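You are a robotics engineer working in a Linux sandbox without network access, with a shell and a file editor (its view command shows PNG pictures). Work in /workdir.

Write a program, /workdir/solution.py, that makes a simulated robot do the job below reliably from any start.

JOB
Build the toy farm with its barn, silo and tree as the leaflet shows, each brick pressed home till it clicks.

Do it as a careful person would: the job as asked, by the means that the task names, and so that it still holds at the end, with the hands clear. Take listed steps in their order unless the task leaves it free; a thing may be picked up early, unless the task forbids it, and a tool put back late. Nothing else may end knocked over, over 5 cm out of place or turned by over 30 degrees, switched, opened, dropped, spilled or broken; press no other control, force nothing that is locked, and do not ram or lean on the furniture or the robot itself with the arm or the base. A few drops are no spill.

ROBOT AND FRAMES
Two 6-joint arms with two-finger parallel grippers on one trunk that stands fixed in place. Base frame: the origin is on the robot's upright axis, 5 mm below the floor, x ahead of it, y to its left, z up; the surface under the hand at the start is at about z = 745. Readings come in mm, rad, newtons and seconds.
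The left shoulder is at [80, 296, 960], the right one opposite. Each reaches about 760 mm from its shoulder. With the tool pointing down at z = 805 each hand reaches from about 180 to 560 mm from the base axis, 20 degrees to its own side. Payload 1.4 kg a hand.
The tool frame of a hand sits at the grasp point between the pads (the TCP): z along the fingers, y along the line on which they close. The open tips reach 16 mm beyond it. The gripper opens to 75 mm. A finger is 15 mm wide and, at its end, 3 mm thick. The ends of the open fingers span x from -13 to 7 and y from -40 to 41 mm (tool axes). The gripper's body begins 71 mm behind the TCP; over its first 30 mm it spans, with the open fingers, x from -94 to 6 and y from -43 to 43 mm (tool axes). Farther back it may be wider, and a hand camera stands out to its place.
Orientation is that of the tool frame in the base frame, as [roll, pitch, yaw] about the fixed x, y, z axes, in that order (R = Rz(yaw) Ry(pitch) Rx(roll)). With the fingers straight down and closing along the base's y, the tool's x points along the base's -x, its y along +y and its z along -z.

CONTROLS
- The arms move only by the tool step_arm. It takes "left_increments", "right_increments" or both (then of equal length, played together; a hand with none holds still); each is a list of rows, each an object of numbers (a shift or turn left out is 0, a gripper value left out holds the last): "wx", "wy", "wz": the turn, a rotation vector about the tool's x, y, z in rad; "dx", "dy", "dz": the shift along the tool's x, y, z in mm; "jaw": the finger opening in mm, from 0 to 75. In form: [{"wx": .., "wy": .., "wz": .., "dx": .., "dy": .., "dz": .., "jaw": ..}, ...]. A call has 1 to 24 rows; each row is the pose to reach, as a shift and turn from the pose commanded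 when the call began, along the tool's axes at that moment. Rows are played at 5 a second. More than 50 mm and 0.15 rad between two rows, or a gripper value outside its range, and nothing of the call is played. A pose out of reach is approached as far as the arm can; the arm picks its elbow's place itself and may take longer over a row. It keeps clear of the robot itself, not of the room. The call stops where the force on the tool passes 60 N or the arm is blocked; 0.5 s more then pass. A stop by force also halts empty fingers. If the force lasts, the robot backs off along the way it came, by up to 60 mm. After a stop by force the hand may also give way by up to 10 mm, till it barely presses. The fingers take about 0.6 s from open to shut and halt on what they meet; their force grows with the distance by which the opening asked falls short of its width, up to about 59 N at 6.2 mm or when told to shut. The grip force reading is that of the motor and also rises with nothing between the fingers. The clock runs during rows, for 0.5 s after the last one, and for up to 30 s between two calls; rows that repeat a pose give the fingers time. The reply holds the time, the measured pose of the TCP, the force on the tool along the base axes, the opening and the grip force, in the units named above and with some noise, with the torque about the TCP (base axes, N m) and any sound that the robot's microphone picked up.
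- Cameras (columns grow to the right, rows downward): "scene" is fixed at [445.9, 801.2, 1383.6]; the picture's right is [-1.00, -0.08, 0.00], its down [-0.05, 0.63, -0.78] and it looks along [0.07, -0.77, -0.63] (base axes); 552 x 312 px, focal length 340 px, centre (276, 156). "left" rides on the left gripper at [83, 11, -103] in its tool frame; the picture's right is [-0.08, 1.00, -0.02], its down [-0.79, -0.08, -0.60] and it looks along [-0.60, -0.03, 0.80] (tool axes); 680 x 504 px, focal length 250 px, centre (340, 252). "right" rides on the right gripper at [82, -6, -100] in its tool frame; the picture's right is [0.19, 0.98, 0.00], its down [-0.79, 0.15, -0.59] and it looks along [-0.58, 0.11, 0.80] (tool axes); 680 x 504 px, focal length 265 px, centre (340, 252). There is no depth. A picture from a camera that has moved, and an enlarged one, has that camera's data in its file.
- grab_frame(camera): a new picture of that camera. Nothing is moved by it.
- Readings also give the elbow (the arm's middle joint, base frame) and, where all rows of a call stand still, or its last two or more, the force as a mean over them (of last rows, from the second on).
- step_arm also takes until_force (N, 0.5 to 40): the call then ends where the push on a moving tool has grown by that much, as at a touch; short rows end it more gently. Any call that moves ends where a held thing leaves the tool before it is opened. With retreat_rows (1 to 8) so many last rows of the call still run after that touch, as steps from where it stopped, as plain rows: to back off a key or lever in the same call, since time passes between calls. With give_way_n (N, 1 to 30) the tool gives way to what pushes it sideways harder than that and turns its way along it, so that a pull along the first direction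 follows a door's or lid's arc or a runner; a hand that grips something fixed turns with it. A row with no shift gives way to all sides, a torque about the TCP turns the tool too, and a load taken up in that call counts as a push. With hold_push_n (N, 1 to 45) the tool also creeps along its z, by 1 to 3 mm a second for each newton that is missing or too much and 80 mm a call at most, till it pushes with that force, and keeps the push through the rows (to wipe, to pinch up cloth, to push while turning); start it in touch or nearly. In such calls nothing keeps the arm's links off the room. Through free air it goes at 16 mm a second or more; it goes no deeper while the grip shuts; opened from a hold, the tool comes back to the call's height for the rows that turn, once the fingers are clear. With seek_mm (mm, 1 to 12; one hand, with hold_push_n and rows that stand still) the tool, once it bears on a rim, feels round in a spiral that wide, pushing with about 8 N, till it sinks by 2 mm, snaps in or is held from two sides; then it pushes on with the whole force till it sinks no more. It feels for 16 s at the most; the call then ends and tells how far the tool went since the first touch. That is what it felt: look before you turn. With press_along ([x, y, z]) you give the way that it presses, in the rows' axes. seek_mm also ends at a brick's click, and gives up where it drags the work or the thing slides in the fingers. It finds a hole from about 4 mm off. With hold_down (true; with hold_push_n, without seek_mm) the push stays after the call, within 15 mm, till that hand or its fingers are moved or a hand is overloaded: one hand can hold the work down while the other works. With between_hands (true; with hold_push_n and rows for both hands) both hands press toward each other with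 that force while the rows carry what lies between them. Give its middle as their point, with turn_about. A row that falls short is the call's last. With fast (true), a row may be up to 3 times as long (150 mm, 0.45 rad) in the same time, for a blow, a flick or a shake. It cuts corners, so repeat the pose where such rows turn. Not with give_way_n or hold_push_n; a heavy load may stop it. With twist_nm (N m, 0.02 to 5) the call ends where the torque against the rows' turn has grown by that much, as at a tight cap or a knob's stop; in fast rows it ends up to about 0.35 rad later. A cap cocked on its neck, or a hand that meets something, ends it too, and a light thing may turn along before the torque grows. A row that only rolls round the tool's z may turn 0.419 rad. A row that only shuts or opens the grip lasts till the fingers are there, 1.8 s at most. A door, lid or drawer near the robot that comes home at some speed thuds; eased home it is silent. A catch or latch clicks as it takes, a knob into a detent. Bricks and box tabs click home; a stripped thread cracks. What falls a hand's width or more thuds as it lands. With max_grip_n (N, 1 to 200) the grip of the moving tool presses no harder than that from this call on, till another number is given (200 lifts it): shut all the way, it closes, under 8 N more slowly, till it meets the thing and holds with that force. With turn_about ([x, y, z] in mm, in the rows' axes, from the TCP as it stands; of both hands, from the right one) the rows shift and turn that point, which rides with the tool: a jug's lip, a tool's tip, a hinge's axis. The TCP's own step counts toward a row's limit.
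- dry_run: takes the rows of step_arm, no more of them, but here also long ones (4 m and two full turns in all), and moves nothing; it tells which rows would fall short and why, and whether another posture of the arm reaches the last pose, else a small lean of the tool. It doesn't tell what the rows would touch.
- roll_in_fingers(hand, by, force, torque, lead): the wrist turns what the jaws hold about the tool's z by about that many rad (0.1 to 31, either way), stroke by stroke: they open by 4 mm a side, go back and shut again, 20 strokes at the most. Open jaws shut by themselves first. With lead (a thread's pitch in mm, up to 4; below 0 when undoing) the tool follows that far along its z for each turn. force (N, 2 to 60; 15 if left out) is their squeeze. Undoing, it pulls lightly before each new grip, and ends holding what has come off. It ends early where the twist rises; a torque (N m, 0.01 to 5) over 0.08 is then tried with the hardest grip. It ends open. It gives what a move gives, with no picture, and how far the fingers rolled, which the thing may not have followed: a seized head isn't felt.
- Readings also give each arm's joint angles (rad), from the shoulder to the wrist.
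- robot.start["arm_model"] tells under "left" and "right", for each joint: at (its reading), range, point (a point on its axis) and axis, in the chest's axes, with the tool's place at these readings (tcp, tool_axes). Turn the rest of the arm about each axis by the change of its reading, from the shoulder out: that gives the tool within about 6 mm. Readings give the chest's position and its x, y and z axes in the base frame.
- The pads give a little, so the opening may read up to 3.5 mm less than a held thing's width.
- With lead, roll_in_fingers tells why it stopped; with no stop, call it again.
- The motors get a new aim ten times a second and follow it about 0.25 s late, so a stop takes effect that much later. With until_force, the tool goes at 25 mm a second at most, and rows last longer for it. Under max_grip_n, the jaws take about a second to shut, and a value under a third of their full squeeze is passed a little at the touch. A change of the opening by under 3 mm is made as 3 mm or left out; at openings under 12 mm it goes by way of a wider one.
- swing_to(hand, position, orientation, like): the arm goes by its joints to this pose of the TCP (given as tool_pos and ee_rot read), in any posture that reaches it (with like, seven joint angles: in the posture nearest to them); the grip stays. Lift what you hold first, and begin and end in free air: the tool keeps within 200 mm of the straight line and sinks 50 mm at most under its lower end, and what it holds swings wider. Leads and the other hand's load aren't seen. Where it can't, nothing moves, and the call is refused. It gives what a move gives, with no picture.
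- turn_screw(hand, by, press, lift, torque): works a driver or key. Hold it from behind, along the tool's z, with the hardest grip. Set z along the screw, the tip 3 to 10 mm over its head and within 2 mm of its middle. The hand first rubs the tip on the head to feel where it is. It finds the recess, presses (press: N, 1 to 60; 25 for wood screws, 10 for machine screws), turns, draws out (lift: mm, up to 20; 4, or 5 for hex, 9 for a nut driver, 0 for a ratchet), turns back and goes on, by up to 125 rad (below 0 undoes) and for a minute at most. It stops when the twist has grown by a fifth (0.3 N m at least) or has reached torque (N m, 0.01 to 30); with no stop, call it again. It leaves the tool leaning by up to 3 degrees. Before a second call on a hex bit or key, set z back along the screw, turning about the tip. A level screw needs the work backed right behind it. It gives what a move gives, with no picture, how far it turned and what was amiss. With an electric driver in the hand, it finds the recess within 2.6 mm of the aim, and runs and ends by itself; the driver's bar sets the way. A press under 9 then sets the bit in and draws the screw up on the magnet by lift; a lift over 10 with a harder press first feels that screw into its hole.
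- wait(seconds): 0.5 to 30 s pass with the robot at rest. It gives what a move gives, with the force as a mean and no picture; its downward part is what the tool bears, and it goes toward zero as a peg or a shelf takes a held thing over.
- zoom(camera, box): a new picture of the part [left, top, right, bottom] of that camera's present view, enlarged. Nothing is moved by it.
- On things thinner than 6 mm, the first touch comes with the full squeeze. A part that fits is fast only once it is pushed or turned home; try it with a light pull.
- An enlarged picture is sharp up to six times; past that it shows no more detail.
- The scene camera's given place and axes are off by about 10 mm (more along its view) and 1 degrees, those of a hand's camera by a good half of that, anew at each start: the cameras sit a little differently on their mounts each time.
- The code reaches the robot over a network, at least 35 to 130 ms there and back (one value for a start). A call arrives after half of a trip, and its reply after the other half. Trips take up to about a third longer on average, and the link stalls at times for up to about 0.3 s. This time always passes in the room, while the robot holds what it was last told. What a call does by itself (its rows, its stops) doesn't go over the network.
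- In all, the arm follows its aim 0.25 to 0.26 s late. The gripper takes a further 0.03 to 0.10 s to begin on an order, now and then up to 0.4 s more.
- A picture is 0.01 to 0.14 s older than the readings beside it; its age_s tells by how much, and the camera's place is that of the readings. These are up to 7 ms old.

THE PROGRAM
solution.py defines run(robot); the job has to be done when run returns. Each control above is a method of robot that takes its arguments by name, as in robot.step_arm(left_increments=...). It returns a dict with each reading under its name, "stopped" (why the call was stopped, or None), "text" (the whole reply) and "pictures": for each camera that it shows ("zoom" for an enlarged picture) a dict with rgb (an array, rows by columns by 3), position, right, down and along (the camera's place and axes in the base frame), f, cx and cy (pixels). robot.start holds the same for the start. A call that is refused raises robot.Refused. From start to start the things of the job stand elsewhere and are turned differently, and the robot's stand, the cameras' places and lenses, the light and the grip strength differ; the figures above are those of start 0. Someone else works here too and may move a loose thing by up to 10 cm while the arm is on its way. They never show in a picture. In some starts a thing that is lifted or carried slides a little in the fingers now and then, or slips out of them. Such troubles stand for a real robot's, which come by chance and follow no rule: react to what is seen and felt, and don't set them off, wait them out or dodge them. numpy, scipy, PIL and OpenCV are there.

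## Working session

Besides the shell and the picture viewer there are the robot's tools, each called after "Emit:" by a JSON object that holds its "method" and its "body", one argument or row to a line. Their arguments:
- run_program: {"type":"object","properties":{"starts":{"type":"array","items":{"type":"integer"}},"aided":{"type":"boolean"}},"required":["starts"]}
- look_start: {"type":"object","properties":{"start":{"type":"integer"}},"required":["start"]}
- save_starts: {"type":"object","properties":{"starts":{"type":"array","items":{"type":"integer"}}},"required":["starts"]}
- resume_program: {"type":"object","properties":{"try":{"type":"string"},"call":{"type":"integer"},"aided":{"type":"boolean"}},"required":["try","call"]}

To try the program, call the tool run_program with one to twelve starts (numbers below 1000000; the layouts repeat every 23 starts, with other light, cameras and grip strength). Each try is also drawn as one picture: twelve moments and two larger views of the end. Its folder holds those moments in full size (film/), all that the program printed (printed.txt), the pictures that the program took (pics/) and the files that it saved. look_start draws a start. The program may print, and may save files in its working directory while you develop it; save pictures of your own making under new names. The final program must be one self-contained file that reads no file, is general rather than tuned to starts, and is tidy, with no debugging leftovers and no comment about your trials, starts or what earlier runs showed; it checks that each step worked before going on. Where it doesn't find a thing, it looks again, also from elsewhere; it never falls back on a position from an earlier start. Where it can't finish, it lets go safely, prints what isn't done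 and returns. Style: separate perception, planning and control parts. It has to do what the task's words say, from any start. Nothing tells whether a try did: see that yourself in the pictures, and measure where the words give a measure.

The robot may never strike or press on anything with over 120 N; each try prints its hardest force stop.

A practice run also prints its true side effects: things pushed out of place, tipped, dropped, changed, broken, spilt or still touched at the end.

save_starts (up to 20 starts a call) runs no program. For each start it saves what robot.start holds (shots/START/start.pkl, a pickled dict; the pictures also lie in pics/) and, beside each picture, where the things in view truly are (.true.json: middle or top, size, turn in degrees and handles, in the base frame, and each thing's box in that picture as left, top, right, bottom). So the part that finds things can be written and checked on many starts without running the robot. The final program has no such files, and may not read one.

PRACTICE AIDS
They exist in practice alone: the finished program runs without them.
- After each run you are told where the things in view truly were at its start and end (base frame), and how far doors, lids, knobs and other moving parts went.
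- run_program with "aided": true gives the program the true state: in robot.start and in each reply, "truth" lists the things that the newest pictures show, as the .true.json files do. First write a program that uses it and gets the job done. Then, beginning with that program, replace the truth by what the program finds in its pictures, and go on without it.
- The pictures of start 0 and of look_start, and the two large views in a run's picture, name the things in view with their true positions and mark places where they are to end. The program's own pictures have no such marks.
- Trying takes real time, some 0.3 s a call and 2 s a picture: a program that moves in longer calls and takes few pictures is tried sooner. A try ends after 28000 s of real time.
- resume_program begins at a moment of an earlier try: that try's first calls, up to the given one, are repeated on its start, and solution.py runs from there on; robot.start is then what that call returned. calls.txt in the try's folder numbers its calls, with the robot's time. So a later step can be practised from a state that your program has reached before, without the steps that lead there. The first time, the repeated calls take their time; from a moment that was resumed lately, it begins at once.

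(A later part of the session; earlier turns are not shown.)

```bash
cd /workdir && cat src/70_job.py
```

```text
# ======================================================================================
# The job: moving about and looking
# ======================================================================================

SURVEY_BOXES = [(155, 0, 525, 274), (0, 0, 370, 274), (310, 0, 680, 274)]
# Spots that the left hand's camera is pointed at, in rounds; the right one takes their mirror images.
SURVEY_SPOTS = [[(300, 250), (460, 300), (650, 250)], [(620, 450), (420, 520), (260, 480)], [(320, 40), (600, 40)]]
BASE_SPOTS = [(460, 0), (600, 0), (460, 200), (460, -200), (330, 0)]


def disc(point, radius):
    return point + radius * direction(np.arange(8) * np.pi / 4)


class Scout:
    """Takes the hands from place to place, one at a time, and keeps the scene up to date with their cameras."""

    def __init__(self, arms, scene):
        self.arms, self.scene, self.parked = arms, scene, set()

    def park(self, arm):
        if arm not in self.parked:
            side = np.sign(arm.linkage.foot[1])
            rest = hand_pose([290, side * 460, self.scene.table + 170], side * 0.6)
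            arm.follow(route(self.scene, arm, rest, FULLY_OPEN), FULLY_OPEN)
            self.parked.add(arm)

    def go(self, arm, grip, opening=None):
        """Takes a hand to a grip frame, once the other arm is out of the way."""
        for other in self.arms:
            if other is not arm:
                self.park(other)
        self.parked.discard(arm)
        arm.follow(route(self.scene, arm, grip, max(arm.opening, opening or 0)), opening)

    def go_to_see(self, arm, point, height, turn=0.0, tilt=10 * DEG):
        grip = vantage(self.scene, arm, np.array([*point[:2], self.scene.table]), height, turn, tilt)
        if grip is not None:
            self.go(arm, grip, None if arm.load else FULLY_OPEN)
        return grip is not None

    def nearest_arm(self, point):
        """The arm to look at a point with: the one that holds a piece, or else the nearer one."""
        return min(self.arms, key=lambda arm: (not arm.load, norm(point - arm.linkage.foot)))

    def find_base(self, arm):
        scene = self.scene
        spots = [] if scene.base is None else [scene.base[:2, 3]]
        for turn, spot in itertools.product((0, 0.8), spots + BASE_SPOTS):
            if self.go_to_see(arm, spot, 270, turn) and any(scene.sight_base(arm, arm.look(box=box)) for box in SURVEY_BOXES):
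                return
        raise Setback("the base plate was not found")

    def view_base(self, arm, height, turn=0.0, tilt=10 * DEG):
        """A close view in which the whole farm was found, or None."""
        scene = self.scene
        if self.go_to_see(arm, scene.base[:3, 3], height, turn, tilt):
            view = arm.look(apply(scene.base, list(itertools.product(*zip(scene.farm.low, scene.farm.high)))))
            if scene.sight_base(arm, view):
                return view
        return None

    def calibrate(self):
        """Learns the arms' errors from views of the base plate, and over again if it was moved meanwhile."""
        for arm in self.arms:
            spot = arm.linkage.foot * [0, 0.5, 0] + [430, 0, 0]
            if not any(self.go_to_see(arm, spot, 270, turn) and arm.find_mount() for turn in (0, 0.6, -0.6)):
                print(f"The {arm.side} camera does not show the fingers clearly; going by its given place.")
        for _ in range(3):
            self.scene.surveyor.start_afresh()
            for arm in self.arms[::-1]:
                self.find_base(arm)
                for height, turn, tilt in ((190, -60, 0), (200, 0, 30), (190, 60, 10), (180, 0, 0)):
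                    if not self.view_base(arm, height, turn * DEG, tilt * DEG):
                        self.find_base(arm)
            if self.view_base(self.arms[1], 200) and not self.scene.surveyor.surprised:
                return
            SHOW('CALIBRATE AGAIN')  #DBG

    def survey(self, turn=0.0, height=290):
        """Looks over the table until no piece is missing."""
        for number, spots in enumerate(SURVEY_SPOTS):
            for arm, (x, y) in itertools.product(self.arms[::1 if number % 2 else -1], spots):
                spot = x, y * np.sign(arm.linkage.foot[1])
                if self.scene.missing() and self.go_to_see(arm, spot, height, turn, 5 * DEG):
                    for box in SURVEY_BOXES:
                        self.scene.sight_pieces(arm.look(box=box))
        self.scene.mark_ground()

    def inspect(self, point, radius=100, turn=0.0):
        arm = self.nearest_arm(point)
        if self.go_to_see(arm, point, 90 + radius, turn) or self.go_to_see(arm, point, 290, turn):
            self.scene.sight_pieces(arm.look(disc(point, radius)))

    def take_stock(self, wanted):
        """Makes the known pieces agree with what the design still needs, as far as looking can."""
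        scene = self.scene
        for kind in SHAPES:
            for piece in scene.stock(kind)[0]:
                if scene.stock(kind)[1] > 0 and piece in scene.pieces and not piece.confirmed:
                    SHOW('SURPLUS', piece.kind, piece.middle)  #DBG
                    self.inspect(piece.middle)
            for piece in scene.stock(kind)[0]:
                piece.confirmed = scene.stock(kind)[1] > 0
        spots, scene.lost_at = scene.lost_at, []
        for (radius, turn), spot in itertools.product(((150, 0), (110, 1.2), (110, -1.2)), spots):
            if scene.missing():
                SHOW('SEARCH', scene.missing(), spot)  #DBG
                self.inspect(spot, radius, turn)
        if spots or wanted in scene.missing():
            self.survey()
        for turn in (0.9, -0.9):
            if wanted in scene.missing():
                self.survey(turn, 250)
        if wanted in scene.missing():
            raise Defeat(f"a {wanted} is missing")


# ======================================================================================
# The job: handling the pieces
# ======================================================================================

PRESS_FORCES = (12, 18, 24, 30, 38, 46)
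TIPS = np.zeros(3)
# Heights above its seat at which a piece is seen to be home, and to ride on the studs' rims.
HOME, ON_RIMS = 1.2, 3.3


def studs_entered(off):
    """Whether a piece that rests at this pose in its seat's frame has the studs in it."""
    return off[2, 3] + 0.8 * max(norm(off[:2, 3]) - 0.45, 0) < STUD_HEIGHT - 0.3 and lean_of(off) < 3 * DEG


class Handler:
    """The things that a hand does with a piece or with the base plate. Each raises a Setback if it fails."""

    def __init__(self, scene, scout, ear):
        self.scene, self.scout, self.ear = scene, scout, ear
        self.press_again = False

    @property
    def all_home(self):
        return not self.press_again and not self.ear.open_joints

    def approach(self, arm, piece, grasp):
        """Goes to above a piece and makes sure that it still lies as planned, with room for the fingers."""
        scene, planned, opening = self.scene, piece.place, grasp.opening(FINGER_ROOM)
        self.scout.go(arm, raised(planned @ grasp.grip, grasp.hover), opening)
        view = arm.look(disc(piece.middle, piece.shape.radius + 45))
        scene.sight_pieces(view)
        if piece in scene.pieces:
            scene.sight_piece(arm, view, piece)
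        gap = pose_gap(planned, piece.place)
        turn = wrap(gap[5], piece.shape.period)
        piece.place = piece.place @ flat_pose(0, 0, 0, turn - gap[5])
        SHOW('  approach', piece in scene.pieces, gap[:3], turn / DEG)  #DBG
        if piece not in scene.pieces or norm(gap[:2]) > 10 or abs(turn) > 8 * DEG:
            raise Setback(f"the {piece.kind} is not where it was")
        if hand_clearance(scene, arm, [piece.place @ grasp.grip], opening, ignore=[piece]) < -2:
            raise Setback(f"there is no room to take the {piece.kind}")

    def pick(self, arm, piece, grasp):
        shape = piece.shape
        SHOW('PICK', piece.kind, arm.side, piece.middle, 'tilt', grasp.tilt / DEG, 'width', grasp.width)  #DBG
        self.approach(arm, piece, grasp)
        arm.settle(raised(piece.place @ grasp.grip, 22), 4, 5, 2)
        arm.move(raised(piece.place @ grasp.grip, 1.5 if shape.height > PLATE_HEIGHT else 3))
        if not self.scene.sight_piece(arm, arm.look(apply(piece.place, shape.outline)), piece):
            raise Setback(f"the {piece.kind} is not between the fingers")
        arm.settle(piece.place @ grasp.grip, 1.8, 1.5 if shape.height > PLATE_HEIGHT else 0.8)
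        arm.ease(0)
        SHOW('  gripped', arm.opening, TW(inverse(arm.grip) @ piece.place @ grasp.grip))  #DBG
        if not grasp.fits(arm.opening):
            self.scene.forget(piece)
            self.let_go(arm, grasp.opening(FINGER_ROOM))
            raise Setback(f"the fingers did not close squarely on the {piece.kind}")
        self.scene.pieces.remove(piece)
        arm.load = Load(piece, grasp, between_pads(shape, inverse(arm.grip) @ piece.place))
        arm.move(raised(arm.grip, 15))

    def check_load(self, arm, also=np.empty((0, 3))):
        """Makes sure that the piece is still held, and sees how. Gives the view, which also holds some other points."""
        piece = arm.load.piece
        view = arm.take_picture(arm.frame_around(np.vstack([apply(arm.carried, piece.shape.outline), also])))
        if not arm.load.grasp.fits(arm.opening) or not self.scene.sight_load(arm, view):
            raise Setback(f"the {piece.kind} has slipped")
        return view

    def let_go(self, arm, opening):
        arm.ease()
        arm.ease(opening)
        arm.load = None

    def put_down(self, arm, place):
        scene, load = self.scene, arm.load
        SHOW('PUT', load.piece.kind, place[:3, 3])  #DBG
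        self.scout.go(arm, raised(place @ inverse(load.in_hand), 15))
        self.check_load(arm)
        grip = place @ inverse(load.in_hand)
        arm.push([raised(grip, height) for height in (8, 3, 0, -1, -1)], [0, 0, 1, 2, 2], load.in_hand[:3, 3])
        SHOW('  put z', arm.carried[2, 3] - scene.table)  #DBG
        if arm.carried[2, 3] > scene.table + 5:
            raise Setback(f"something lies where the {load.piece.kind} was to go")
        load.piece.place = flat_pose(*arm.carried[:2, 3], scene.table, yaw_of(arm.carried))
        self.let_go(arm, load.grasp.opening(FINGER_ROOM))
        scene.pieces.append(load.piece)
        arm.move(raised(arm.grip, 30))

    def drag(self, arm, piece, first, last):
        """Draws a piece across the table under the shut fingers."""
        SHOW('DRAG', piece.kind, arm.side, piece.middle, last[:3, 3] - first[:3, 3], first[:3, 2])  #DBG
        self.scout.go(arm, raised(first, DRAG_HOVER), 0)
        arm.push([raised(first, height) for height in (14, 7, 2, -2, -3)], [0, 0, 0, 2, 3], TIPS)
        SHOW('  drag contact', TW(pose_gap(first, arm.grip)), arm.force)  #DBG
        shift = last[:3, 3] - first[:3, 3]
        grips = shifted(raised(first, -3), np.linspace(0, shift, int(norm(shift) / 10) + 2))
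        arm.push(grips, [3] * len(grips), TIPS)
        SHOW('  drag end', TW(pose_gap(last, arm.grip)), arm.force)  #DBG
        self.scene.lost_at.append(piece.middle)
        piece.place = shifted(piece.place, (arm.grip[:3, 3] - first[:3, 3]) * [1, 1, 0])
        arm.ease()
        arm.move(raised(arm.grip, DRAG_HOVER))
        self.scout.inspect(piece.middle)

    def shift_base(self, arm, grip, shift):
        """Slides the base plate over the table, holding it by its studs."""
        scene = self.scene
        planned = scene.base
        SHOW('SHIFT BASE', arm.side, shift, TW(grip))  #DBG
        self.scout.go(arm, raised(planned @ grip, 20), STUD_GRIP + 4)
        if not scene.sight_base(arm, arm.look(disc((planned @ grip)[:3, 3], 70))) or not about_same(planned, scene.base):
            raise BaseMoved()
        arm.settle(raised(scene.base @ grip, 6), 1.0, 1.5)
        arm.push([scene.base @ grip] * 2, [1, 2], TIPS)
        SHOW('  base contact', TW(pose_gap(scene.base @ grip, arm.grip)))  #DBG
        arm.set_fingers(0)
        start = arm.grip
        grips = shifted(start, np.linspace(0, shift, int(norm(shift) / 10) + 2))
        try:
            arm.push([*grips, grips[-1]], [1] * (len(grips) + 1), TIPS)
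        finally:
            SHOW('  base end', arm.opening, TW(pose_gap(grips[-1], arm.grip)))  #DBG
            self.let_go(arm, STUD_GRIP + 4)
            scene.surveyor.plate_may_have_moved((arm.grip - start)[:3, 3] * [1, 1, 0])
            scene.base = scene.surveyor.base
        arm.move(raised(arm.grip, HOVER))
        self.scout.find_base(arm)
        SHOW('  base left', TW(pose_gap(scene.base, shifted(planned, shift))))  #DBG

    def sight_seat(self, arm, seat, learn=False):
        """Looks at the held piece and the plate together, and gives the piece's pose in its seat's frame."""
        scene = self.scene
        before = scene.base
        view = self.check_load(arm, disc(apply(before, seat[:3, 3] * [0.75, 0.75, 0]), 58))
        if not scene.sight_base(arm, view, learn, before) or not about_same(before, scene.base):
            raise BaseMoved()
        return inverse(scene.base @ seat) @ arm.carried

    def grip_over(self, arm, seat, height, aside=0.0):
        return self.scene.base @ shifted(seat, UP * height + aside) @ inverse(arm.load.in_hand)

    def set_on_studs(self, arm, seat, aside, nudge):
        """Lines the piece up just over its studs, lowers it, and gives its pose in its seat's frame."""
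        scene, load = self.scene, arm.load
        arm.settle(self.grip_over(arm, seat, 7.5, 1.5 * aside), 2.0, 1.8)
        for within in (0.3, 0.4, 0.5, 0.6):
            off = self.sight_seat(arm, seat)
            SHOW('  aligned', np.round(TW(off), 2).tolist())  #DBG
            gap, foot = off[2, 3] - STUD_HEIGHT, load.in_hand[:3, 3]
            if studs_entered(raised(off, 0.3)):
                break
            if lean_of(off) > 2.5 * DEG:
                arm.settle(self.grip_over(arm, seat, 8, 2.5 * aside), 1.5, 1.8)
                continue
            if gap < 1:
                arm.hop(2.5 - gap)
                gap = 2.5
            leeway = aside * max(0.0, gap * arm.slant(foot) @ scene.base[:3, :3] @ aside)
            if arm.line_up(self.grip_over(arm, seat, STUD_HEIGHT, leeway + nudge), foot, load.piece.shape.radius, within):
                break
        load.on_studs, self.ear.clicked = True, False
        self.ear.count(1)
        scene.surveyor.plate_may_have_moved()
        arm.land(self.grip_over(arm, seat, STUD_HEIGHT, nudge), foot, 7)
        off = self.sight_seat(arm, seat)
        SHOW('  touch', load.piece.kind, np.round(TW(off), 2).tolist(), arm.force)  #DBG
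        return off

    def press_held(self, arm, seat, height, insist):
        """Presses the piece down harder and harder, keeping it square. Tells whether it has gone past the studs' rims."""
        for force in PRESS_FORCES:
            if height < HOME and (self.ear.clicked or force > 30):
                break
            square = pose(self.grip_over(arm, seat, 0), arm.grip[:3, 3])
            arm.push([square] * 2, [force - 2, force], arm.load.in_hand[:3, 3])
            if self.ear.clicked or force >= 30:
                height = self.sight_seat(arm, seat)[2, 3]
                SHOW('  press' if self.ear.clicked else '  pressed so far', force, np.round(TW(inverse(self.scene.base @ seat) @ arm.carried), 2).tolist(), arm.force)  #DBG
                if force >= 30 and height > ON_RIMS and not insist:
                    return False
        self.press_again = height > HOME
        return True

    def attach(self, arm, seat):
        """Carries the held piece to its seat, presses it onto the studs and lets go."""
        load = arm.load
        aside, nudge = away_from_neighbours(self.scene, load.step), np.zeros(3)
        SHOW('PLACE', load.step, arm.side, aside)  #DBG
        load.tries += 1
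        self.scout.go(arm, self.grip_over(arm, seat, SEAT_HOVER if norm(aside) else 18, 4 * aside))
        self.sight_seat(arm, seat, learn=True)
        SHOW('  hover', TW(inverse(self.scene.base @ seat) @ arm.carried))  #DBG
        if norm(aside):
            arm.settle(self.grip_over(arm, seat, 26, 4 * aside), 2.5, 3)
            arm.move(self.grip_over(arm, seat, 8, 4 * aside))
        for count in range(5):
            off = self.set_on_studs(arm, seat, aside, nudge)
            if (studs_entered(off) or not self.ear.open_joints) and self.press_held(arm, seat, off[2, 3], count > 2):
                return self.leave_on_studs(arm)
            SHOW('  missed')  #DBG
            load.on_studs, nudge = False, -0.35 * unit(seat[:3, :2] @ off[:2, 3])
            self.ear.count(-1)
            arm.ease()
            arm.hop(2.5)
        raise Setback(f"the {load.step} does not go onto its studs")

    def leave_on_studs(self, arm):
        scene, load = self.scene, arm.load
        before = arm.grip  #DBG
        arm.release(load.grasp.opening(RELEASE_ROOM), load.in_hand[:3, 3])
        SHOW('  released', TW(pose_gap(before, arm.grip)), arm.opening)  #DBG
        if arm.opening < load.grasp.width + 2:
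            arm.set_fingers(load.grasp.opening(RELEASE_ROOM))
        arm.load, scene.last_piece = None, load.piece
        scene.set_built(scene.built + [load.step])
        self.press_again |= load.step in TOP_PIECES
        arm.move(raised(arm.grip, 35))

    def sight_built(self, arm, step):
        """The pose of a piece of the farm in its seat's frame, or None if it is not seen there."""
        scene = self.scene
        view = arm.look(np.vstack([apply(scene.base @ step.seat, step.shape.outline),
                                   disc(apply(scene.base, step.seat[:3, 3] * [0.75, 0.75, 0]), 58)]))
        before = scene.base
        if not scene.sight_base(arm, view, False, before) or not about_same(before, scene.base):
            raise BaseMoved()
        fit = scene.fit_built(view, step)
        SHOW('  last built', fit.outline, fit.studs, np.round(TW(inverse(scene.base @ step.seat) @ fit.place), 2).tolist())  #DBG
        return inverse(scene.base @ step.seat) @ fit.place if fit.score > 0.4 else None

    def press_at(self, arm, top, edge):
        """Presses with an edge of the shut fingertips in a grip frame: firmly, and harder while a click is still owed."""
        arm.ease(0)
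        arm.settle(raised(top, 5), 1.5, 2)
        self.scene.surveyor.plate_may_have_moved()
        arm.land(top, edge, 7)
        for force in PRESS_FORCES:
            if force < 30 or self.ear.open_joints:
                arm.push([pose(top, arm.grip[:3, 3])] * 2, [force - 2, force], edge)
                SHOW('  tip press', force, arm.force, TW(pose_gap(top, arm.grip)))  #DBG
        arm.ease()
        arm.move(raised(arm.grip, 24))

    def press_with_fingertips(self, step):
        """Presses a piece of the farm home, with all that lies under it, if its top can be got at.

        A click between two calls goes unheard, so a piece that sits flush and bears the hardest press is home too.
        """
        scene, ear, off = self.scene, self.ear, None
        for point, flush in zip(apply(step.seat, press_points(step.shape)), (0.4, 0.7, 1.0)):
            plan = plan_press(scene, self.scout.arms, point)
            if not plan:
                continue
            arm, grip, edge = plan
            SHOW('TIP PRESS', step, arm.side, point, lean_of(grip) / DEG, 'open', ear.open_joints)  #DBG
            self.scout.go(arm, raised(scene.base @ grip, 24), 40)
            off = self.sight_built(arm, step)
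            if step is scene.built[-1] and ear.open_joints and (off is None or norm(off[:2, 3]) > 2.5):
                scene.unbuild_last(off)
                ear.count(-1)
                self.press_again = False
                raise Setback(f"the {step} is not on its studs")
            off = pose() if off is None else off
            ear.count(off[2, 3] > 1.5 * HOME and not ear.open_joints)
            self.press_at(arm, raised(scene.base @ grip, off[2, 3]), edge)
            if not ear.open_joints or off[2, 3] < flush:
                return
        if off is not None:
            raise Setback(f"the {step} did not click")

    def press_home(self):
        """Presses on the top pieces, the newest first, till all that was loose has clicked."""
        for step in self.scene.built[::-1]:
            self.press_with_fingertips(step)
            if not self.ear.open_joints:
                break
        self.ear.open_joints, self.press_again = 0, False


# ======================================================================================
# The job: what to do next
# ======================================================================================


class Builder:
    """Works through the design, and finds back to a safe state after each setback."""

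    def __init__(self, robot):
        ear = Ear()
        self.arms = [Arm(robot, side, ear) for side in ("left", "right")]
        self.scene = Scene([arm.calibration for arm in self.arms])
        self.scout = Scout(self.arms, self.scene)
        self.handler = Handler(self.scene, self.scout, ear)
        self.site = None

    def bring_nearer(self, pieces, onward, keep_clear):
        """Moves one of the pieces to where it is of more use: in the hand if it can be taken, else by dragging."""
        scene = self.scene
        pieces = sorted(pieces, key=lambda piece: norm(piece.middle - self.scout.nearest_arm(piece.middle).linkage.foot))
        for piece in pieces:
            plan = plan_ferry(scene, piece, takings(scene, self.arms, piece), onward, keep_clear)
            if plan:
                arm, grasp, place = plan
                self.handler.pick(arm, piece, grasp)
                return self.handler.put_down(arm, place)
        for piece in pieces:
            self.scout.inspect(piece.middle)
            plan = piece in scene.pieces and plan_drag(scene, self.arms, piece)
            if plan:
                return self.handler.drag(plan[0], piece, *plan[1:])
        raise Setback(f"the {pieces[0].kind} cannot be reached")

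    def prepare_site(self):
        """Does the next thing toward a base plate on which the arms reach every seat."""
        scene = self.scene
        shift = plan_base_shift(scene, self.arms)
        plan = norm(shift) and plan_base_grip(scene, self.arms, shift)
        if pieces_in_way(scene, shift):
            self.bring_nearer(pieces_in_way(scene, shift), {}, swept_by_base(scene, shift))
        elif plan:
            self.handler.shift_base(*plan, shift)
        else:
            self.site = scene.base

    def deliver(self, arm, step):
        """Attaches the held piece if that can be done, or else puts it down."""
        scene, load = self.scene, arm.load
        seats = seatings(scene, self.arms, step) if load.step is step else {}
        if (arm, load.grasp) in seats and load.tries < 2:
            return self.handler.attach(arm, seats[arm, load.grasp][1])
        load.piece.place = arm.carried
        plan = plan_ferry(scene, load.piece, {(arm, load.grasp): 0}, costs_of(seats), swept_by_base(scene, 0))
        if not plan:
            raise Setback(f"there is no room to put the {load.piece.kind} down")
        return self.handler.put_down(arm, plan[2])

    def advance(self, step):
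        """Does the next thing that a step needs."""
        scene = self.scene
        for arm in self.arms:
            if arm.load:
                return self.deliver(arm, step)
        if not self.handler.all_home:
            return self.handler.press_home()
        self.scout.take_stock(step.kind)
        if self.site is None or not about_same(self.site, scene.base):
            return self.prepare_site()
        seats = seatings(scene, self.arms, step)
        if not seats:
            self.site = None
            raise Setback(f"no hand can get at the seat of the {step}")
        plan = plan_fetch(scene, self.arms, seats, scene.candidates(step.kind))
        if not plan:
            return self.bring_nearer(scene.candidates(step.kind), costs_of(seats), swept_by_base(scene, 0))
        piece, arm, grasp, seat = plan
        self.handler.pick(arm, piece, grasp)
        arm.load.step = step
        return self.handler.attach(arm, seat)

    def recover(self, setback):
        """Gets the hands into free air, and looks at what the setback may have changed."""
        scene = self.scene
        for arm in self.arms:
            if arm in self.scout.parked:
                continue
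            scene.mishaps.append(arm.grip)
            if arm.load and arm.load.on_studs:
                self.handler.leave_on_studs(arm)
            elif arm.load and arm.opening < PLATE_HEIGHT / 2:
                SHOW('DROPPED', arm.load.piece.kind, arm.carried[:3, 3] - UP * scene.table, inverse(scene.base) @ arm.carried[:, 3])  #DBG
                scene.lost_at.append(np.r_[arm.carried[:2, 3], scene.table])
                arm.load = None
            arm.ease()
            arm.move(raised(arm.grip, HOVER))
            if isinstance(setback, BaseMoved):
                self.scout.find_base(arm)
            elif arm.load:
                self.scout.inspect(np.r_[arm.carried[:2, 3], scene.table])

    def persist(self, action, done, patience):
        """Repeats an action until something is done, recovering from setbacks on the way."""
        trouble = None
        for _ in range(patience):
            CHECK(self)  #DBG
            try:
                if trouble:
                    self.recover(trouble)
                    trouble = None
                if not done():
                    action()
            except Setback as setback:
                SHOW('SETBACK', setback)  #DBG
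                print(f"Setback: {setback}.")
                trouble = setback
            if done() and not trouble:
                return
        raise Defeat(trouble or "there was no headway")

    def build(self):
        scene = self.scene
        self.persist(self.scout.calibrate, lambda: scene.base is not None, 4)
        for step in DESIGN:
            self.persist(lambda: self.advance(step), lambda: step in scene.built and self.handler.all_home, 16)
            scene.mishaps.clear()

    def finish(self):
        for arm in self.arms:
            self.scout.park(arm)


def run(robot):
    builder = Builder(robot)
    try:
        builder.build()
    except Defeat as defeat:
        print(f"Giving up: {defeat}.")
    builder.finish()
    print("Not done:", ", ".join(map(str, builder.scene.to_build)))
```

```bash
cd /workdir && cat src/45_scene.py src/50_control.py
```

```text
# ======================================================================================
# Perception: what lies where
# ======================================================================================


@dataclass(eq=False)
class Piece:
    """A loose piece, where it was last seen, and how light it looked against the table each time."""
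    kind: str
    place: np.ndarray
    lightness: list
    confirmed: bool = False

    @property
    def shape(self):
        return SHAPES[self.kind]

    @property
    def middle(self):
        return apply(self.place, UP * self.shape.height / 2)


def look_alike(kind, other):
    return kind == other or {kind, other} == {"white round", "grey round"}


def name_piece(view, shape, place):
    """The piece that a form and its colour make, or None if the set has no such piece."""
    top, sides, table = (colour + 5 for colour in colours_of(view, shape, place))
    red, green, blue = np.log(top * sides) / 2
    lightness = np.log(top.sum() * sides.sum() ** 2) / 3 - np.log(table.sum())
    warmth, table_warmth = red - blue, np.log(table[0] / table[2])
    if shape is ROUND:
        brown = lightness + 0.1 * table_warmth - warmth < -0.68
        kind = "blue round" if warmth < -0.2 else "brown round" if brown else "white round"
    elif shape is SQUARE:
        kind = "green brick" if green > red else "yellow brick" if green - blue > red - green else None
    else:
        kind, right = {WALL: ("red brick", red - green > 0.25), BEAM: ("green beam", green > red),
                       SLOPE: ("grey slope", -0.2 < red - green < 0.4), LOFT: ("white plate", warmth < 0.6),
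                       TILE: ("white tile", top.min() > table.min() * 1.2 and warmth < 0.6)}[shape]
        kind = kind if right else None
    DBG('colour', kind=kind, place=place, top=top, sides=sides, table=table, form=(shape.columns, shape.rows, shape.form))  #DBG
    return Piece(kind, place, [lightness]) if kind else None


class Ear:
    """Counts the joints between pieces that have yet to click. A click closes one, and a pop opens one again."""

    def __init__(self):
        self.open_joints, self.clicked = 0, False

    def count(self, change):
        self.open_joints = max(0, self.open_joints + change)

    def listen(self, text):
        for sound in re.findall(r"\b(click|pop)\b", text.lower()):
            self.count(1 if sound == "pop" else -1)
            self.clicked |= sound == "click"


class Scene:
    """The base plate with what is built on it, the loose pieces, and where pieces went missing or a hand had trouble."""

    def __init__(self, calibrations):
        self.surveyor = Surveyor(calibrations)
        self.pieces, self.lost_at, self.mishaps, self.last_piece = [], [], [], None
        self.base, self.ground = None, np.empty((0, 2))
        self.set_built([])

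    @property
    def table(self):
        return self.surveyor.base[2, 3]

    @property
    def to_build(self):
        return [step for step in DESIGN if step not in self.built]

    def set_built(self, steps):
        parts = [(step.shape, step.seat) for step in steps]
        self.built, self.farm = steps, Model([(BASE, pose())] + parts)
        self.buildings = Model(parts) if parts else None

    def unbuild_last(self, offset):
        """Counts the last piece as a loose one again; it lies at an offset from its seat, or is lost."""
        piece, seat = self.last_piece, self.base @ self.built[-1].seat
        self.set_built(self.built[:-1])
        piece.place = seat if offset is None else seat @ offset
        self.pieces.append(piece)
        if offset is None:
            self.forget(piece)

    def fit_built(self, view, step):
        """How a piece of the farm really sits, in a view in which the plate has been found."""
        others = Model([(BASE, pose())] + [(other.shape, other.seat) for other in self.built if other is not step])

        def shown(points):
            return ~others.hides(*(apply(inverse(self.base), part) for part in (points, view.eye)))

        return refit(view, MODELS[step.shape], self.base @ step.seat, [0.3, 0.3, 3, DEG, DEG, DEG], 6, shown=shown)

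    def behind_farm(self, points, eye, studs=True):
        return self.farm.hides(*(apply(inverse(self.base), part) for part in (points, eye)), studs, slack=-0.7)

    def stock(self, kind):
        """The known pieces that look like a kind, and how many more they are than the design still needs."""
        pieces = [piece for piece in self.pieces if look_alike(piece.kind, kind)]
        return pieces, len(pieces) - sum(look_alike(step.kind, kind) for step in self.to_build)

    def missing(self):
        return [kind for kind in SHAPES if self.stock(kind)[1] < 0]

    def candidates(self, kind):
        """The pieces of a kind. White and grey differ little, so the darkest pale round counts as the grey one."""
        pieces = sorted(self.stock(kind)[0], key=lambda piece: np.mean(piece.lightness))
        return {"grey round": pieces[:1], "white round": pieces[1:]}.get(kind, pieces)

    def sight_base(self, arm, view, learn=True, guess=None):
        """Looks for the base plate in a view, first where it was. Tells whether it was found."""
        fit = None
        if self.base is not None:
            guess = self.surveyor.base if guess is None else guess
            fit = refit(view, self.farm, guess, FREE, 5, (0,), (0,))
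            if fit.score < 0.8:
                wider = refit(view, self.farm, guess, FREE, 9, np.arange(-6, 7, 1.5) * DEG, (0, -5, 5))
                fit = max(fit, wider, key=lambda option: option.score)
            fit = on_right_studs(view, self.farm, fit)
        if fit is None or fit.studs < 0.45 or fit.outline < 0.45 or fit.share < 0.12:
            SHOW('  base refit weak', fit and (fit.outline, fit.studs, fit.share))  #DBG
            fit = find_base(view, self.farm, self.surveyor.base)
        if fit is None:
            return False
        DBG('base', place=fit.place, outline=fit.outline, studs=fit.studs, share=fit.share, built=len(self.built))  #DBG
        seen = inverse(arm.grip) @ fit.place
        if learn and not self.surveyor.add_plate(arm, seen):
            return False
        view.camera = arm.grip @ arm.mount
        self.base = arm.grip @ seen
        return True

    def sight_load(self, arm, view):
        """Finds how the piece sits in the fingers, then leaves it and the hand out of the view."""
        load, shape = arm.load, arm.load.piece.shape
        fit = find_held(view, shape, arm.grip, arm.opening, load.in_hand, lambda points: self.behind_farm(points, view.eye))
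        DBG('fit', kind=load.piece.kind, place=fit.place, expected=arm.carried, stage='hand')  #DBG
        SHOW('  in hand', fit.outline, fit.studs, TW(inverse(arm.grip) @ fit.place @ inverse(load.in_hand)))  #DBG
        if fit.score > 0.35:
            load.in_hand = inverse(arm.grip) @ fit.place
        view.cover(apply(arm.carried, shape.outline))
        view.cover_hand(arm.grip, arm.opening)
        return fit.score > 0.35

    def sight_piece(self, arm, view, piece):
        """Finds a known piece in a close view, and learns from its height. Tells whether it is there."""
        fit = refit(view, MODELS[piece.shape], piece.place, NEAR_TABLE, 6)
        DBG('fit', kind=piece.kind, place=fit.place, expected=piece.place, stage='low')  #DBG
        SHOW('  close look', fit.outline, fit.studs, TW(pose_gap(piece.place, fit.place)), 'z', fit.place[2, 3] - self.table)  #DBG
        if fit.score < 0.4:
            self.forget(piece)
            return False
        seen = inverse(arm.grip) @ fit.place
        self.surveyor.add_piece(arm, seen)
        piece.place = arm.grip @ seen
        return True

    def sight_pieces(self, view):
        """Brings the list of loose pieces up to date with a view."""
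        for shape, seat in self.farm.parts:
            view.cover(apply(self.base @ seat, shape.outline), 0)
        unseen = list(self.pieces)
        for shape, fit in find_shapes(view, self.table):
            found = name_piece(view, shape, fit.place)
            near = [piece for piece in unseen if norm(piece.middle[:2] - fit.place[:2, 3]) < 20]
            same = [piece for piece in near if found and look_alike(piece.kind, found.kind)]
            unseen = [piece for piece in unseen if piece not in near]
            if not found or not in_full_view(view, shape, fit.place):
                continue
            if same:
                same[0].place = fit.place
                same[0].lightness += found.lightness
            else:
                SHOW('  new', found.kind, found.middle, yaw_of(found.place) / DEG, fit.outline, fit.studs, [p.kind for p in near])  #DBG
                self.pieces = [piece for piece in self.pieces if piece not in near] + [found]
        for piece in unseen:
            if in_full_view(view, piece.shape, piece.place):
                fit = refit(view, MODELS[piece.shape], piece.place, ON_TABLE, 8)
                if convincing(piece.shape, fit):
                    piece.place = fit.place
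                else:
                    SHOW('  gone', piece.kind, piece.middle, fit.outline, fit.studs)  #DBG
                    self.forget(piece)

    def forget(self, piece):
        self.pieces.remove(piece)
        self.lost_at.append(piece.middle)

    def mark_ground(self):
        """Remembers that the table reaches at least as far as the things that lie on it."""
        feet = [apply(piece.place, piece.shape.corners) for piece in self.pieces] + [apply(self.base, BASE.corners)]
        points = np.vstack([self.ground] + [foot[:, :2] for foot in feet])
        self.ground = points[ConvexHull(points).vertices]

    def clearance(self, points, margins, ignore=()):
        """By how much the points keep more than their margins from the farm and the loose pieces, up to 20 mm."""
        least = 20.0
        things = [(MODELS[piece.shape], piece.place, 2.0) for piece in self.pieces if piece not in ignore]
        farm = self.buildings if BASE in ignore else self.farm
        if self.base is not None and farm:
            things.append((farm, self.base, 0.0))
        for model, place, doubt in things:
            local = apply(inverse(place), points)
            near = np.maximum(model.low - local, local - model.high).max(1) - margins - doubt < least
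            if near.any():
                least = min(least, (model.distance(local[near]) - margins[near]).min() - doubt)
        return least


# ======================================================================================
# Control
# ======================================================================================

JOINT_STIFFNESS = np.array([80e3, 80e3, 80e3, 10e3, 10e3, 10e3])
# The links bend too, which the readings do not show.
LINK_STIFFNESS = np.array([1000e3, 1000e3, 770e3, 260e3, 100e3, 100e3])
LONGEST_LEAD = 0.225
JOINT_FRICTION = np.array([4.5, 17, 6.5, 6.5, 6, 7]) / 1000
FINE_JOINTS = [1, 3, 4, 5]
SHOULDER = np.eye(6)[1]
WRIST_LEVERS = np.array([0, 0, 0, 260, 195])
READING_NOISE = np.array([0.15] * 3 + [1.5e-3] * 3 + [0.7e-3] * 6)
ROW_SHIFT, ROW_TURN, CALL_ROWS = 48.0, 0.145, 24
FULLY_OPEN = 75.0


class Setback(Exception):
    """A step did not work, but may be tried again."""


class BaseMoved(Setback):
    def __init__(self):
        super().__init__("the base plate is not where it was")


class Defeat(Exception):
    """The job cannot be finished."""


@dataclass
class Load:
    """A piece between the fingers, the grasp that took it, its pose in the grip frame, and the step it is for."""
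    piece: Piece
    grasp: "Grasp"
    in_hand: np.ndarray
    step: Step = None
    tries: int = 0
    on_studs: bool = False


class Arm:
    """One arm with its hand and camera.

    The joints are springs with friction, so each is sent past its goal by the friction that
    the readings have shown, and by the bend that a wanted force needs.
    """

    def __init__(self, robot, side, ear):
        self.robot, self.side, self.ear = robot, side, ear
        self.linkage = Linkage(robot.start, side)
        self.calibration = Calibration(self.linkage)
        self.friction = JOINT_FRICTION.copy()
        self.droop, self.slack, self.flex = np.zeros((3, 6))
        self.angles = self.load = None
        self._read(robot.start)
        self.lens = robot.start["pictures"][side]
        camera = pose(np.stack([self.lens[axis] for axis in ("right", "down", "along")], 1), self.lens["position"])
        self.mount = twist_pose(pose_twist(inverse(self.linkage.forward(self.angles)) @ camera))
        self.relax()

    @property
    def grip(self):
        return self.calibration.grip(self.angles - self.flex, self.slack)

    @property
    def carried(self):
        """The pose of the piece in the hand."""
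        return self.grip @ self.load.in_hand

    def _call(self, control, **arguments):
        try:
            reply = getattr(self.robot, control)(**arguments)
        except self.robot.Refused as refusal:
            raise Setback(f"the {self.side} arm was refused: {refusal}") from refusal
        self.ear.listen(reply["text"])
        return reply

    def _read(self, reply):
        def reading(name):
            return np.array(reply[f"{self.side}_{name}"], float)

        coarse = reading("joint angles")[JOINTS]
        grip = pose(Rotation.from_euler("xyz", reading("ee_rot")).as_matrix(), reading("tool_pos")) @ inverse(TO_TOOL)
        levers = np.vstack([self.linkage.levers(coarse), np.eye(6)]) / READING_NOISE[:, None]
        missed = np.r_[pose_gap(self.linkage.forward(coarse), grip), np.zeros(6)] / READING_NOISE
        angles = coarse + np.linalg.lstsq(levers, missed, rcond=None)[0]
        if self.angles is not None:
            self.slack = (self.slack + (angles - self.angles) / 0.002).clip(-1, 1)
        self.angles, self.opening, self.force = angles, float(reading("opening")), reading("ft_force")

    def relax(self):
        """Makes the pose in which the arm stands its commanded pose."""
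        self.aim, self.flex = self.angles - self.flex + self.droop, np.zeros(6)
        tool = self.linkage.forward(self.aim) @ TO_TOOL
        self._read(self._call("swing_to", hand=self.side, position=tool[:3, 3].tolist(),
                              orientation=Rotation.from_matrix(tool[:3, :3]).as_euler("xyz").tolist()))

    def _in_rows(self, start, end):
        """The way between two sets of angles, in steps that each fit into a row."""
        for count in itertools.count(2):
            path = np.linspace(start, end, count)
            tools = self.linkage.forward(path) @ TO_TOOL
            gaps = np.array([pose_gap(*pair) for pair in zip(tools, tools[1:])])
            if norm(gaps[:, :3]).max() < ROW_SHIFT and norm(gaps[:, 3:]).max() < ROW_TURN:
                return list(path[1:])

    def _play(self, aims, jaw=None, jaw_row=0):
        """Sends the joints through a list of commanded angles."""
        path = [self.aim]
        for aim in self.linkage.within_limits(aims):
            path += self._in_rows(path[-1], aim)
        for first in range(0, len(path) - 1, CALL_ROWS):
            part = np.array(path[first:first + CALL_ROWS + 1])
            origin, *tools = self.linkage.forward(part) @ TO_TOOL
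            rows = [dict(zip(("dx", "dy", "dz", "wx", "wy", "wz"), pose_twist(inverse(origin) @ tool).tolist()))
                    for tool in tools]
            if jaw is not None:
                rows[jaw_row]["jaw"] = float(jaw)
            reply = self._call("step_arm", **{f"{self.side}_increments": rows})
            self._read(reply)
            self.aim = part[-1]
            if reply["stopped"] or "out of reach" in reply["text"]:
                self.relax()
                raise Setback(f"the {self.side} arm did not get there: {reply['stopped'] or 'out of reach'}")

    def follow(self, path, jaw=None, decided=False):
        """Moves through joint angles in free air, and learns from how the joints come to rest."""
        steps = np.diff(np.vstack([self.angles, path]), axis=0)
        senses = np.sign(steps) if decided else (steps / 0.002).clip(-1, 1)
        before = self.angles
        self._play(path + self.droop + self.friction * senses, jaw)
        sense = senses[-1]
        telling = (np.abs(sense) == 1) & ((self.angles - before) * sense > 0.002)
        surprise = telling * (self.aim - self.angles - self.droop - self.friction * sense).clip(-0.008, 0.008)
        self.droop = self.droop + 0.25 * surprise
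        self.friction = (self.friction + 0.12 * surprise * sense).clip(0.5 * JOINT_FRICTION, 2 * JOINT_FRICTION)

    def line_to(self, grip, stride=15.0):
        """Joint angles along the straight way to a grip frame, slowing toward its end."""
        start = self.grip
        gap = pose_gap(start, grip)
        count = int(max(norm(gap[:3]) / stride, norm(gap[3:]) / 0.1)) + 1
        shares = 1 - np.linspace(1, 0, count + 1)[1:] ** 1.4
        grips = [pose(rotation(gap[3:] * share) @ start[:3, :3], start[:3, 3] + gap[:3] * share) for share in shares]
        return self.calibration.angles(np.array(grips), self.angles, self.slack)

    def move(self, grip, jaw=None):
        self.follow(self.line_to(grip), jaw)

    def settle(self, grip, level, upright, tries=6):
        """Moves until the readings are within so many mm of a grip frame, sideways and in height."""
        for _ in range(tries):
            gap = pose_gap(self.grip, grip)
            SHOW('    settle', TW(gap), self.friction * 1000, self.droop * 1000)  #DBG
            if norm(gap[:2]) < level and abs(gap[2]) < upright and norm(gap[3:]) < level * DEG:
                break
            self.move(grip)

    def _effects(self, point):
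        """For each joint, how a point of the hand shifts and how the hand's heading turns, per rad."""
        levers = self.calibration.levers(self.angles)
        return np.c_[levers[:3].T + np.cross(levers[3:].T, self.grip[:3, :3] @ point), levers[5]]

    def _to_land(self, grip, point):
        """The turns of the shoulder and the wrist that bring a point of the hand, and its heading, to a grip frame."""
        wanted = np.r_[apply(grip, point) - apply(self.grip, point), pose_gap(self.grip, grip)[5]]
        turns = np.zeros(6)
        turns[FINE_JOINTS] = np.linalg.solve(self._effects(point)[FINE_JOINTS].T, wanted)
        return turns

    def slant(self, point):
        """How a point of the hand moves for each mm that the shoulder lowers it."""
        shift = SHOULDER @ self._effects(point)[:, :3]
        return shift / -shift[2]

    def line_up(self, grip, point, radius, within, tries=12):
        """Trims the wrist till the shoulder alone can land a load of some radius. Tells whether it already could.

        A joint that is left alone is held by its friction, so this is finer than any move of the whole arm.
        """
        urge = np.zeros(6)
        for count in range(tries):
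            turns, before = self._to_land(grip, point), self.angles
            amiss = np.abs(turns) * np.r_[WRIST_LEVERS, radius] > within + 0.02 * count
            SHOW('    line up', np.round(turns * np.r_[0, 400, WRIST_LEVERS[2:], radius], 2).tolist(), self.angles * 1000 % 100, self.friction * 1000, self.droop * 1000)  #DBG
            if not amiss.any():
                break
            self.follow([before + (turns + urge * np.sign(turns)) * amiss], decided=True)
            urge = (urge + 0.0015) * amiss * (np.abs(self.angles - before) < 0.0006)
        return count == 0

    def land(self, grip, point, force):
        """Lowers the hand onto what lies at a grip frame, and leans on it lightly. The wrist stays still if it can."""
        wrist = self._to_land(grip, point)
        wrist = wrist * (np.abs(wrist) * np.r_[WRIST_LEVERS, 0] > 0.6)
        turns = np.array([wrist + self._to_land(raised(grip, -depth), point) * SHOULDER for depth in (2.5, 4, 4, 4, 4)])
        torques = np.outer((0, 0, 0.4, 1, 1), self._torques(self.angles, apply(self.grip, point), force))
        self._lean(self.angles + turns, np.sign(turns), torques)

    def hop(self, height):
        """Lifts the hand a little by the shoulder alone."""
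        self.follow([self.angles + self._to_land(raised(self.grip, height), np.zeros(3)) * SHOULDER])

    def _torques(self, angles, point, force):
        """The joints' torques that press down at a point with a force, or with as much as they can."""
        torques = -self.linkage.levers(self.calibration.true_angles(angles), point)[2]
        return torques * min(force, LONGEST_LEAD / np.abs(torques / JOINT_STIFFNESS).max())

    def _lean(self, path, senses, torques):
        flexes = torques / LINK_STIFFNESS
        self.flex = flexes[-1]
        self._play(path + self.droop + self.friction * senses + flexes + torques / JOINT_STIFFNESS)

    def push(self, grips, forces, point):
        """Goes through grip frames and presses down with a force in each, at a point of the grip frame."""
        path = self.calibration.angles(np.array(grips), self.angles - self.flex, self.slack)
        torques = np.array([self._torques(angles, apply(grip, point), force)
                            for angles, grip, force in zip(path, grips, forces)])
        steps = np.diff(np.vstack([self.angles, path + torques / LINK_STIFFNESS]), axis=0)
        self._lean(path, (steps / 0.002).clip(-1, 1), torques)

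    def _gently_to(self, aim):
        """Commanded angles that change the push by a few newtons a row."""
        return np.linspace(self.aim, aim, int(np.abs(aim - self.aim).max() / 0.03) + 2)[1:]

    def _at_rest(self):
        return self.angles - self.flex + self.droop - 0.5 * self.friction * (self.flex / 0.002).clip(-1, 1)

    def ease(self, jaw=None):
        """Takes all push off the joints, and sets the fingers."""
        rest, self.flex = self._at_rest(), np.zeros(6)
        self._play(self._gently_to(rest), jaw)

    def release(self, jaw, point):
        """Opens the fingers just as the push at a point fades, so that they never pull at what they have pressed on."""
        free = self.angles - self.flex
        torques = self._torques(free, apply(self.grip, point), 7) * self.flex.any()
        flex = torques / LINK_STIFFNESS
        light = free + self.droop + flex + torques / JOINT_STIFFNESS - self.friction * (flex / 0.002).clip(-1, 1)
        rest, self.flex = self._at_rest(), np.zeros(6)
        self._play([*self._gently_to(light), light, rest], jaw, -1)

    def set_fingers(self, jaw):
        self._play([self.aim], jaw)

    def frame_around(self, points, border=14):
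        """The part of the camera's picture that holds the points."""
        local = apply(inverse(self.grip @ self.mount), points)
        size = np.array(self.lens["rgb"].shape[1::-1])
        pixels = local[:, :2] / local[:, 2:].clip(20) * self.lens["f"] + [self.lens["cx"], self.lens["cy"]]
        low, high = (pixels.min(0) - border).clip(0, size), (pixels.max(0) + border).clip(0, size)
        half = size / 2 * np.clip(((high - low) / size).max(), 0.27, 0.8)
        middle = ((low + high) / 2).clip(half, size - half)
        return np.r_[middle - half, middle + half]

    def take_picture(self, box):
        picture = self._call("zoom", camera=self.side, box=[float(edge) for edge in box])["pictures"]["zoom"]
        DBG('pic', side=self.side, pic=picture, q=self.angles, slack=self.slack, camera=self.grip @ self.mount, grip=self.grip, opening=self.opening)  #DBG
        return View(picture, self.grip @ self.mount)

    def look(self, points=None, box=None):
        """A view of some points, or of a part of the camera's picture, with the hand and its load left out."""
        view = self.take_picture(self.frame_around(points) if box is None else box)
        view.cover_hand(self.grip, self.opening)
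        if self.load:
            view.cover(apply(self.carried, self.load.piece.shape.outline), 4)
        return view

    def find_mount(self):
        """Works out from the sight of the open fingers where the camera really sits on the hand."""
        self.ease(FULLY_OPEN)
        view = self.take_picture(self.frame_around(apply(self.grip, [[0, -75, -8], [0, 75, -8]])))
        view.camera = inverse(TO_TOOL) @ self.mount
        fit = find_fingers(view, self.opening)
        if fit.outline > 0.55:
            self.mount = inverse(fit.place) @ view.camera
        DBG('mount', side=self.side, fit=fit.outline, place=fit.place, mount=self.mount)  #DBG
        return fit.outline > 0.55
```

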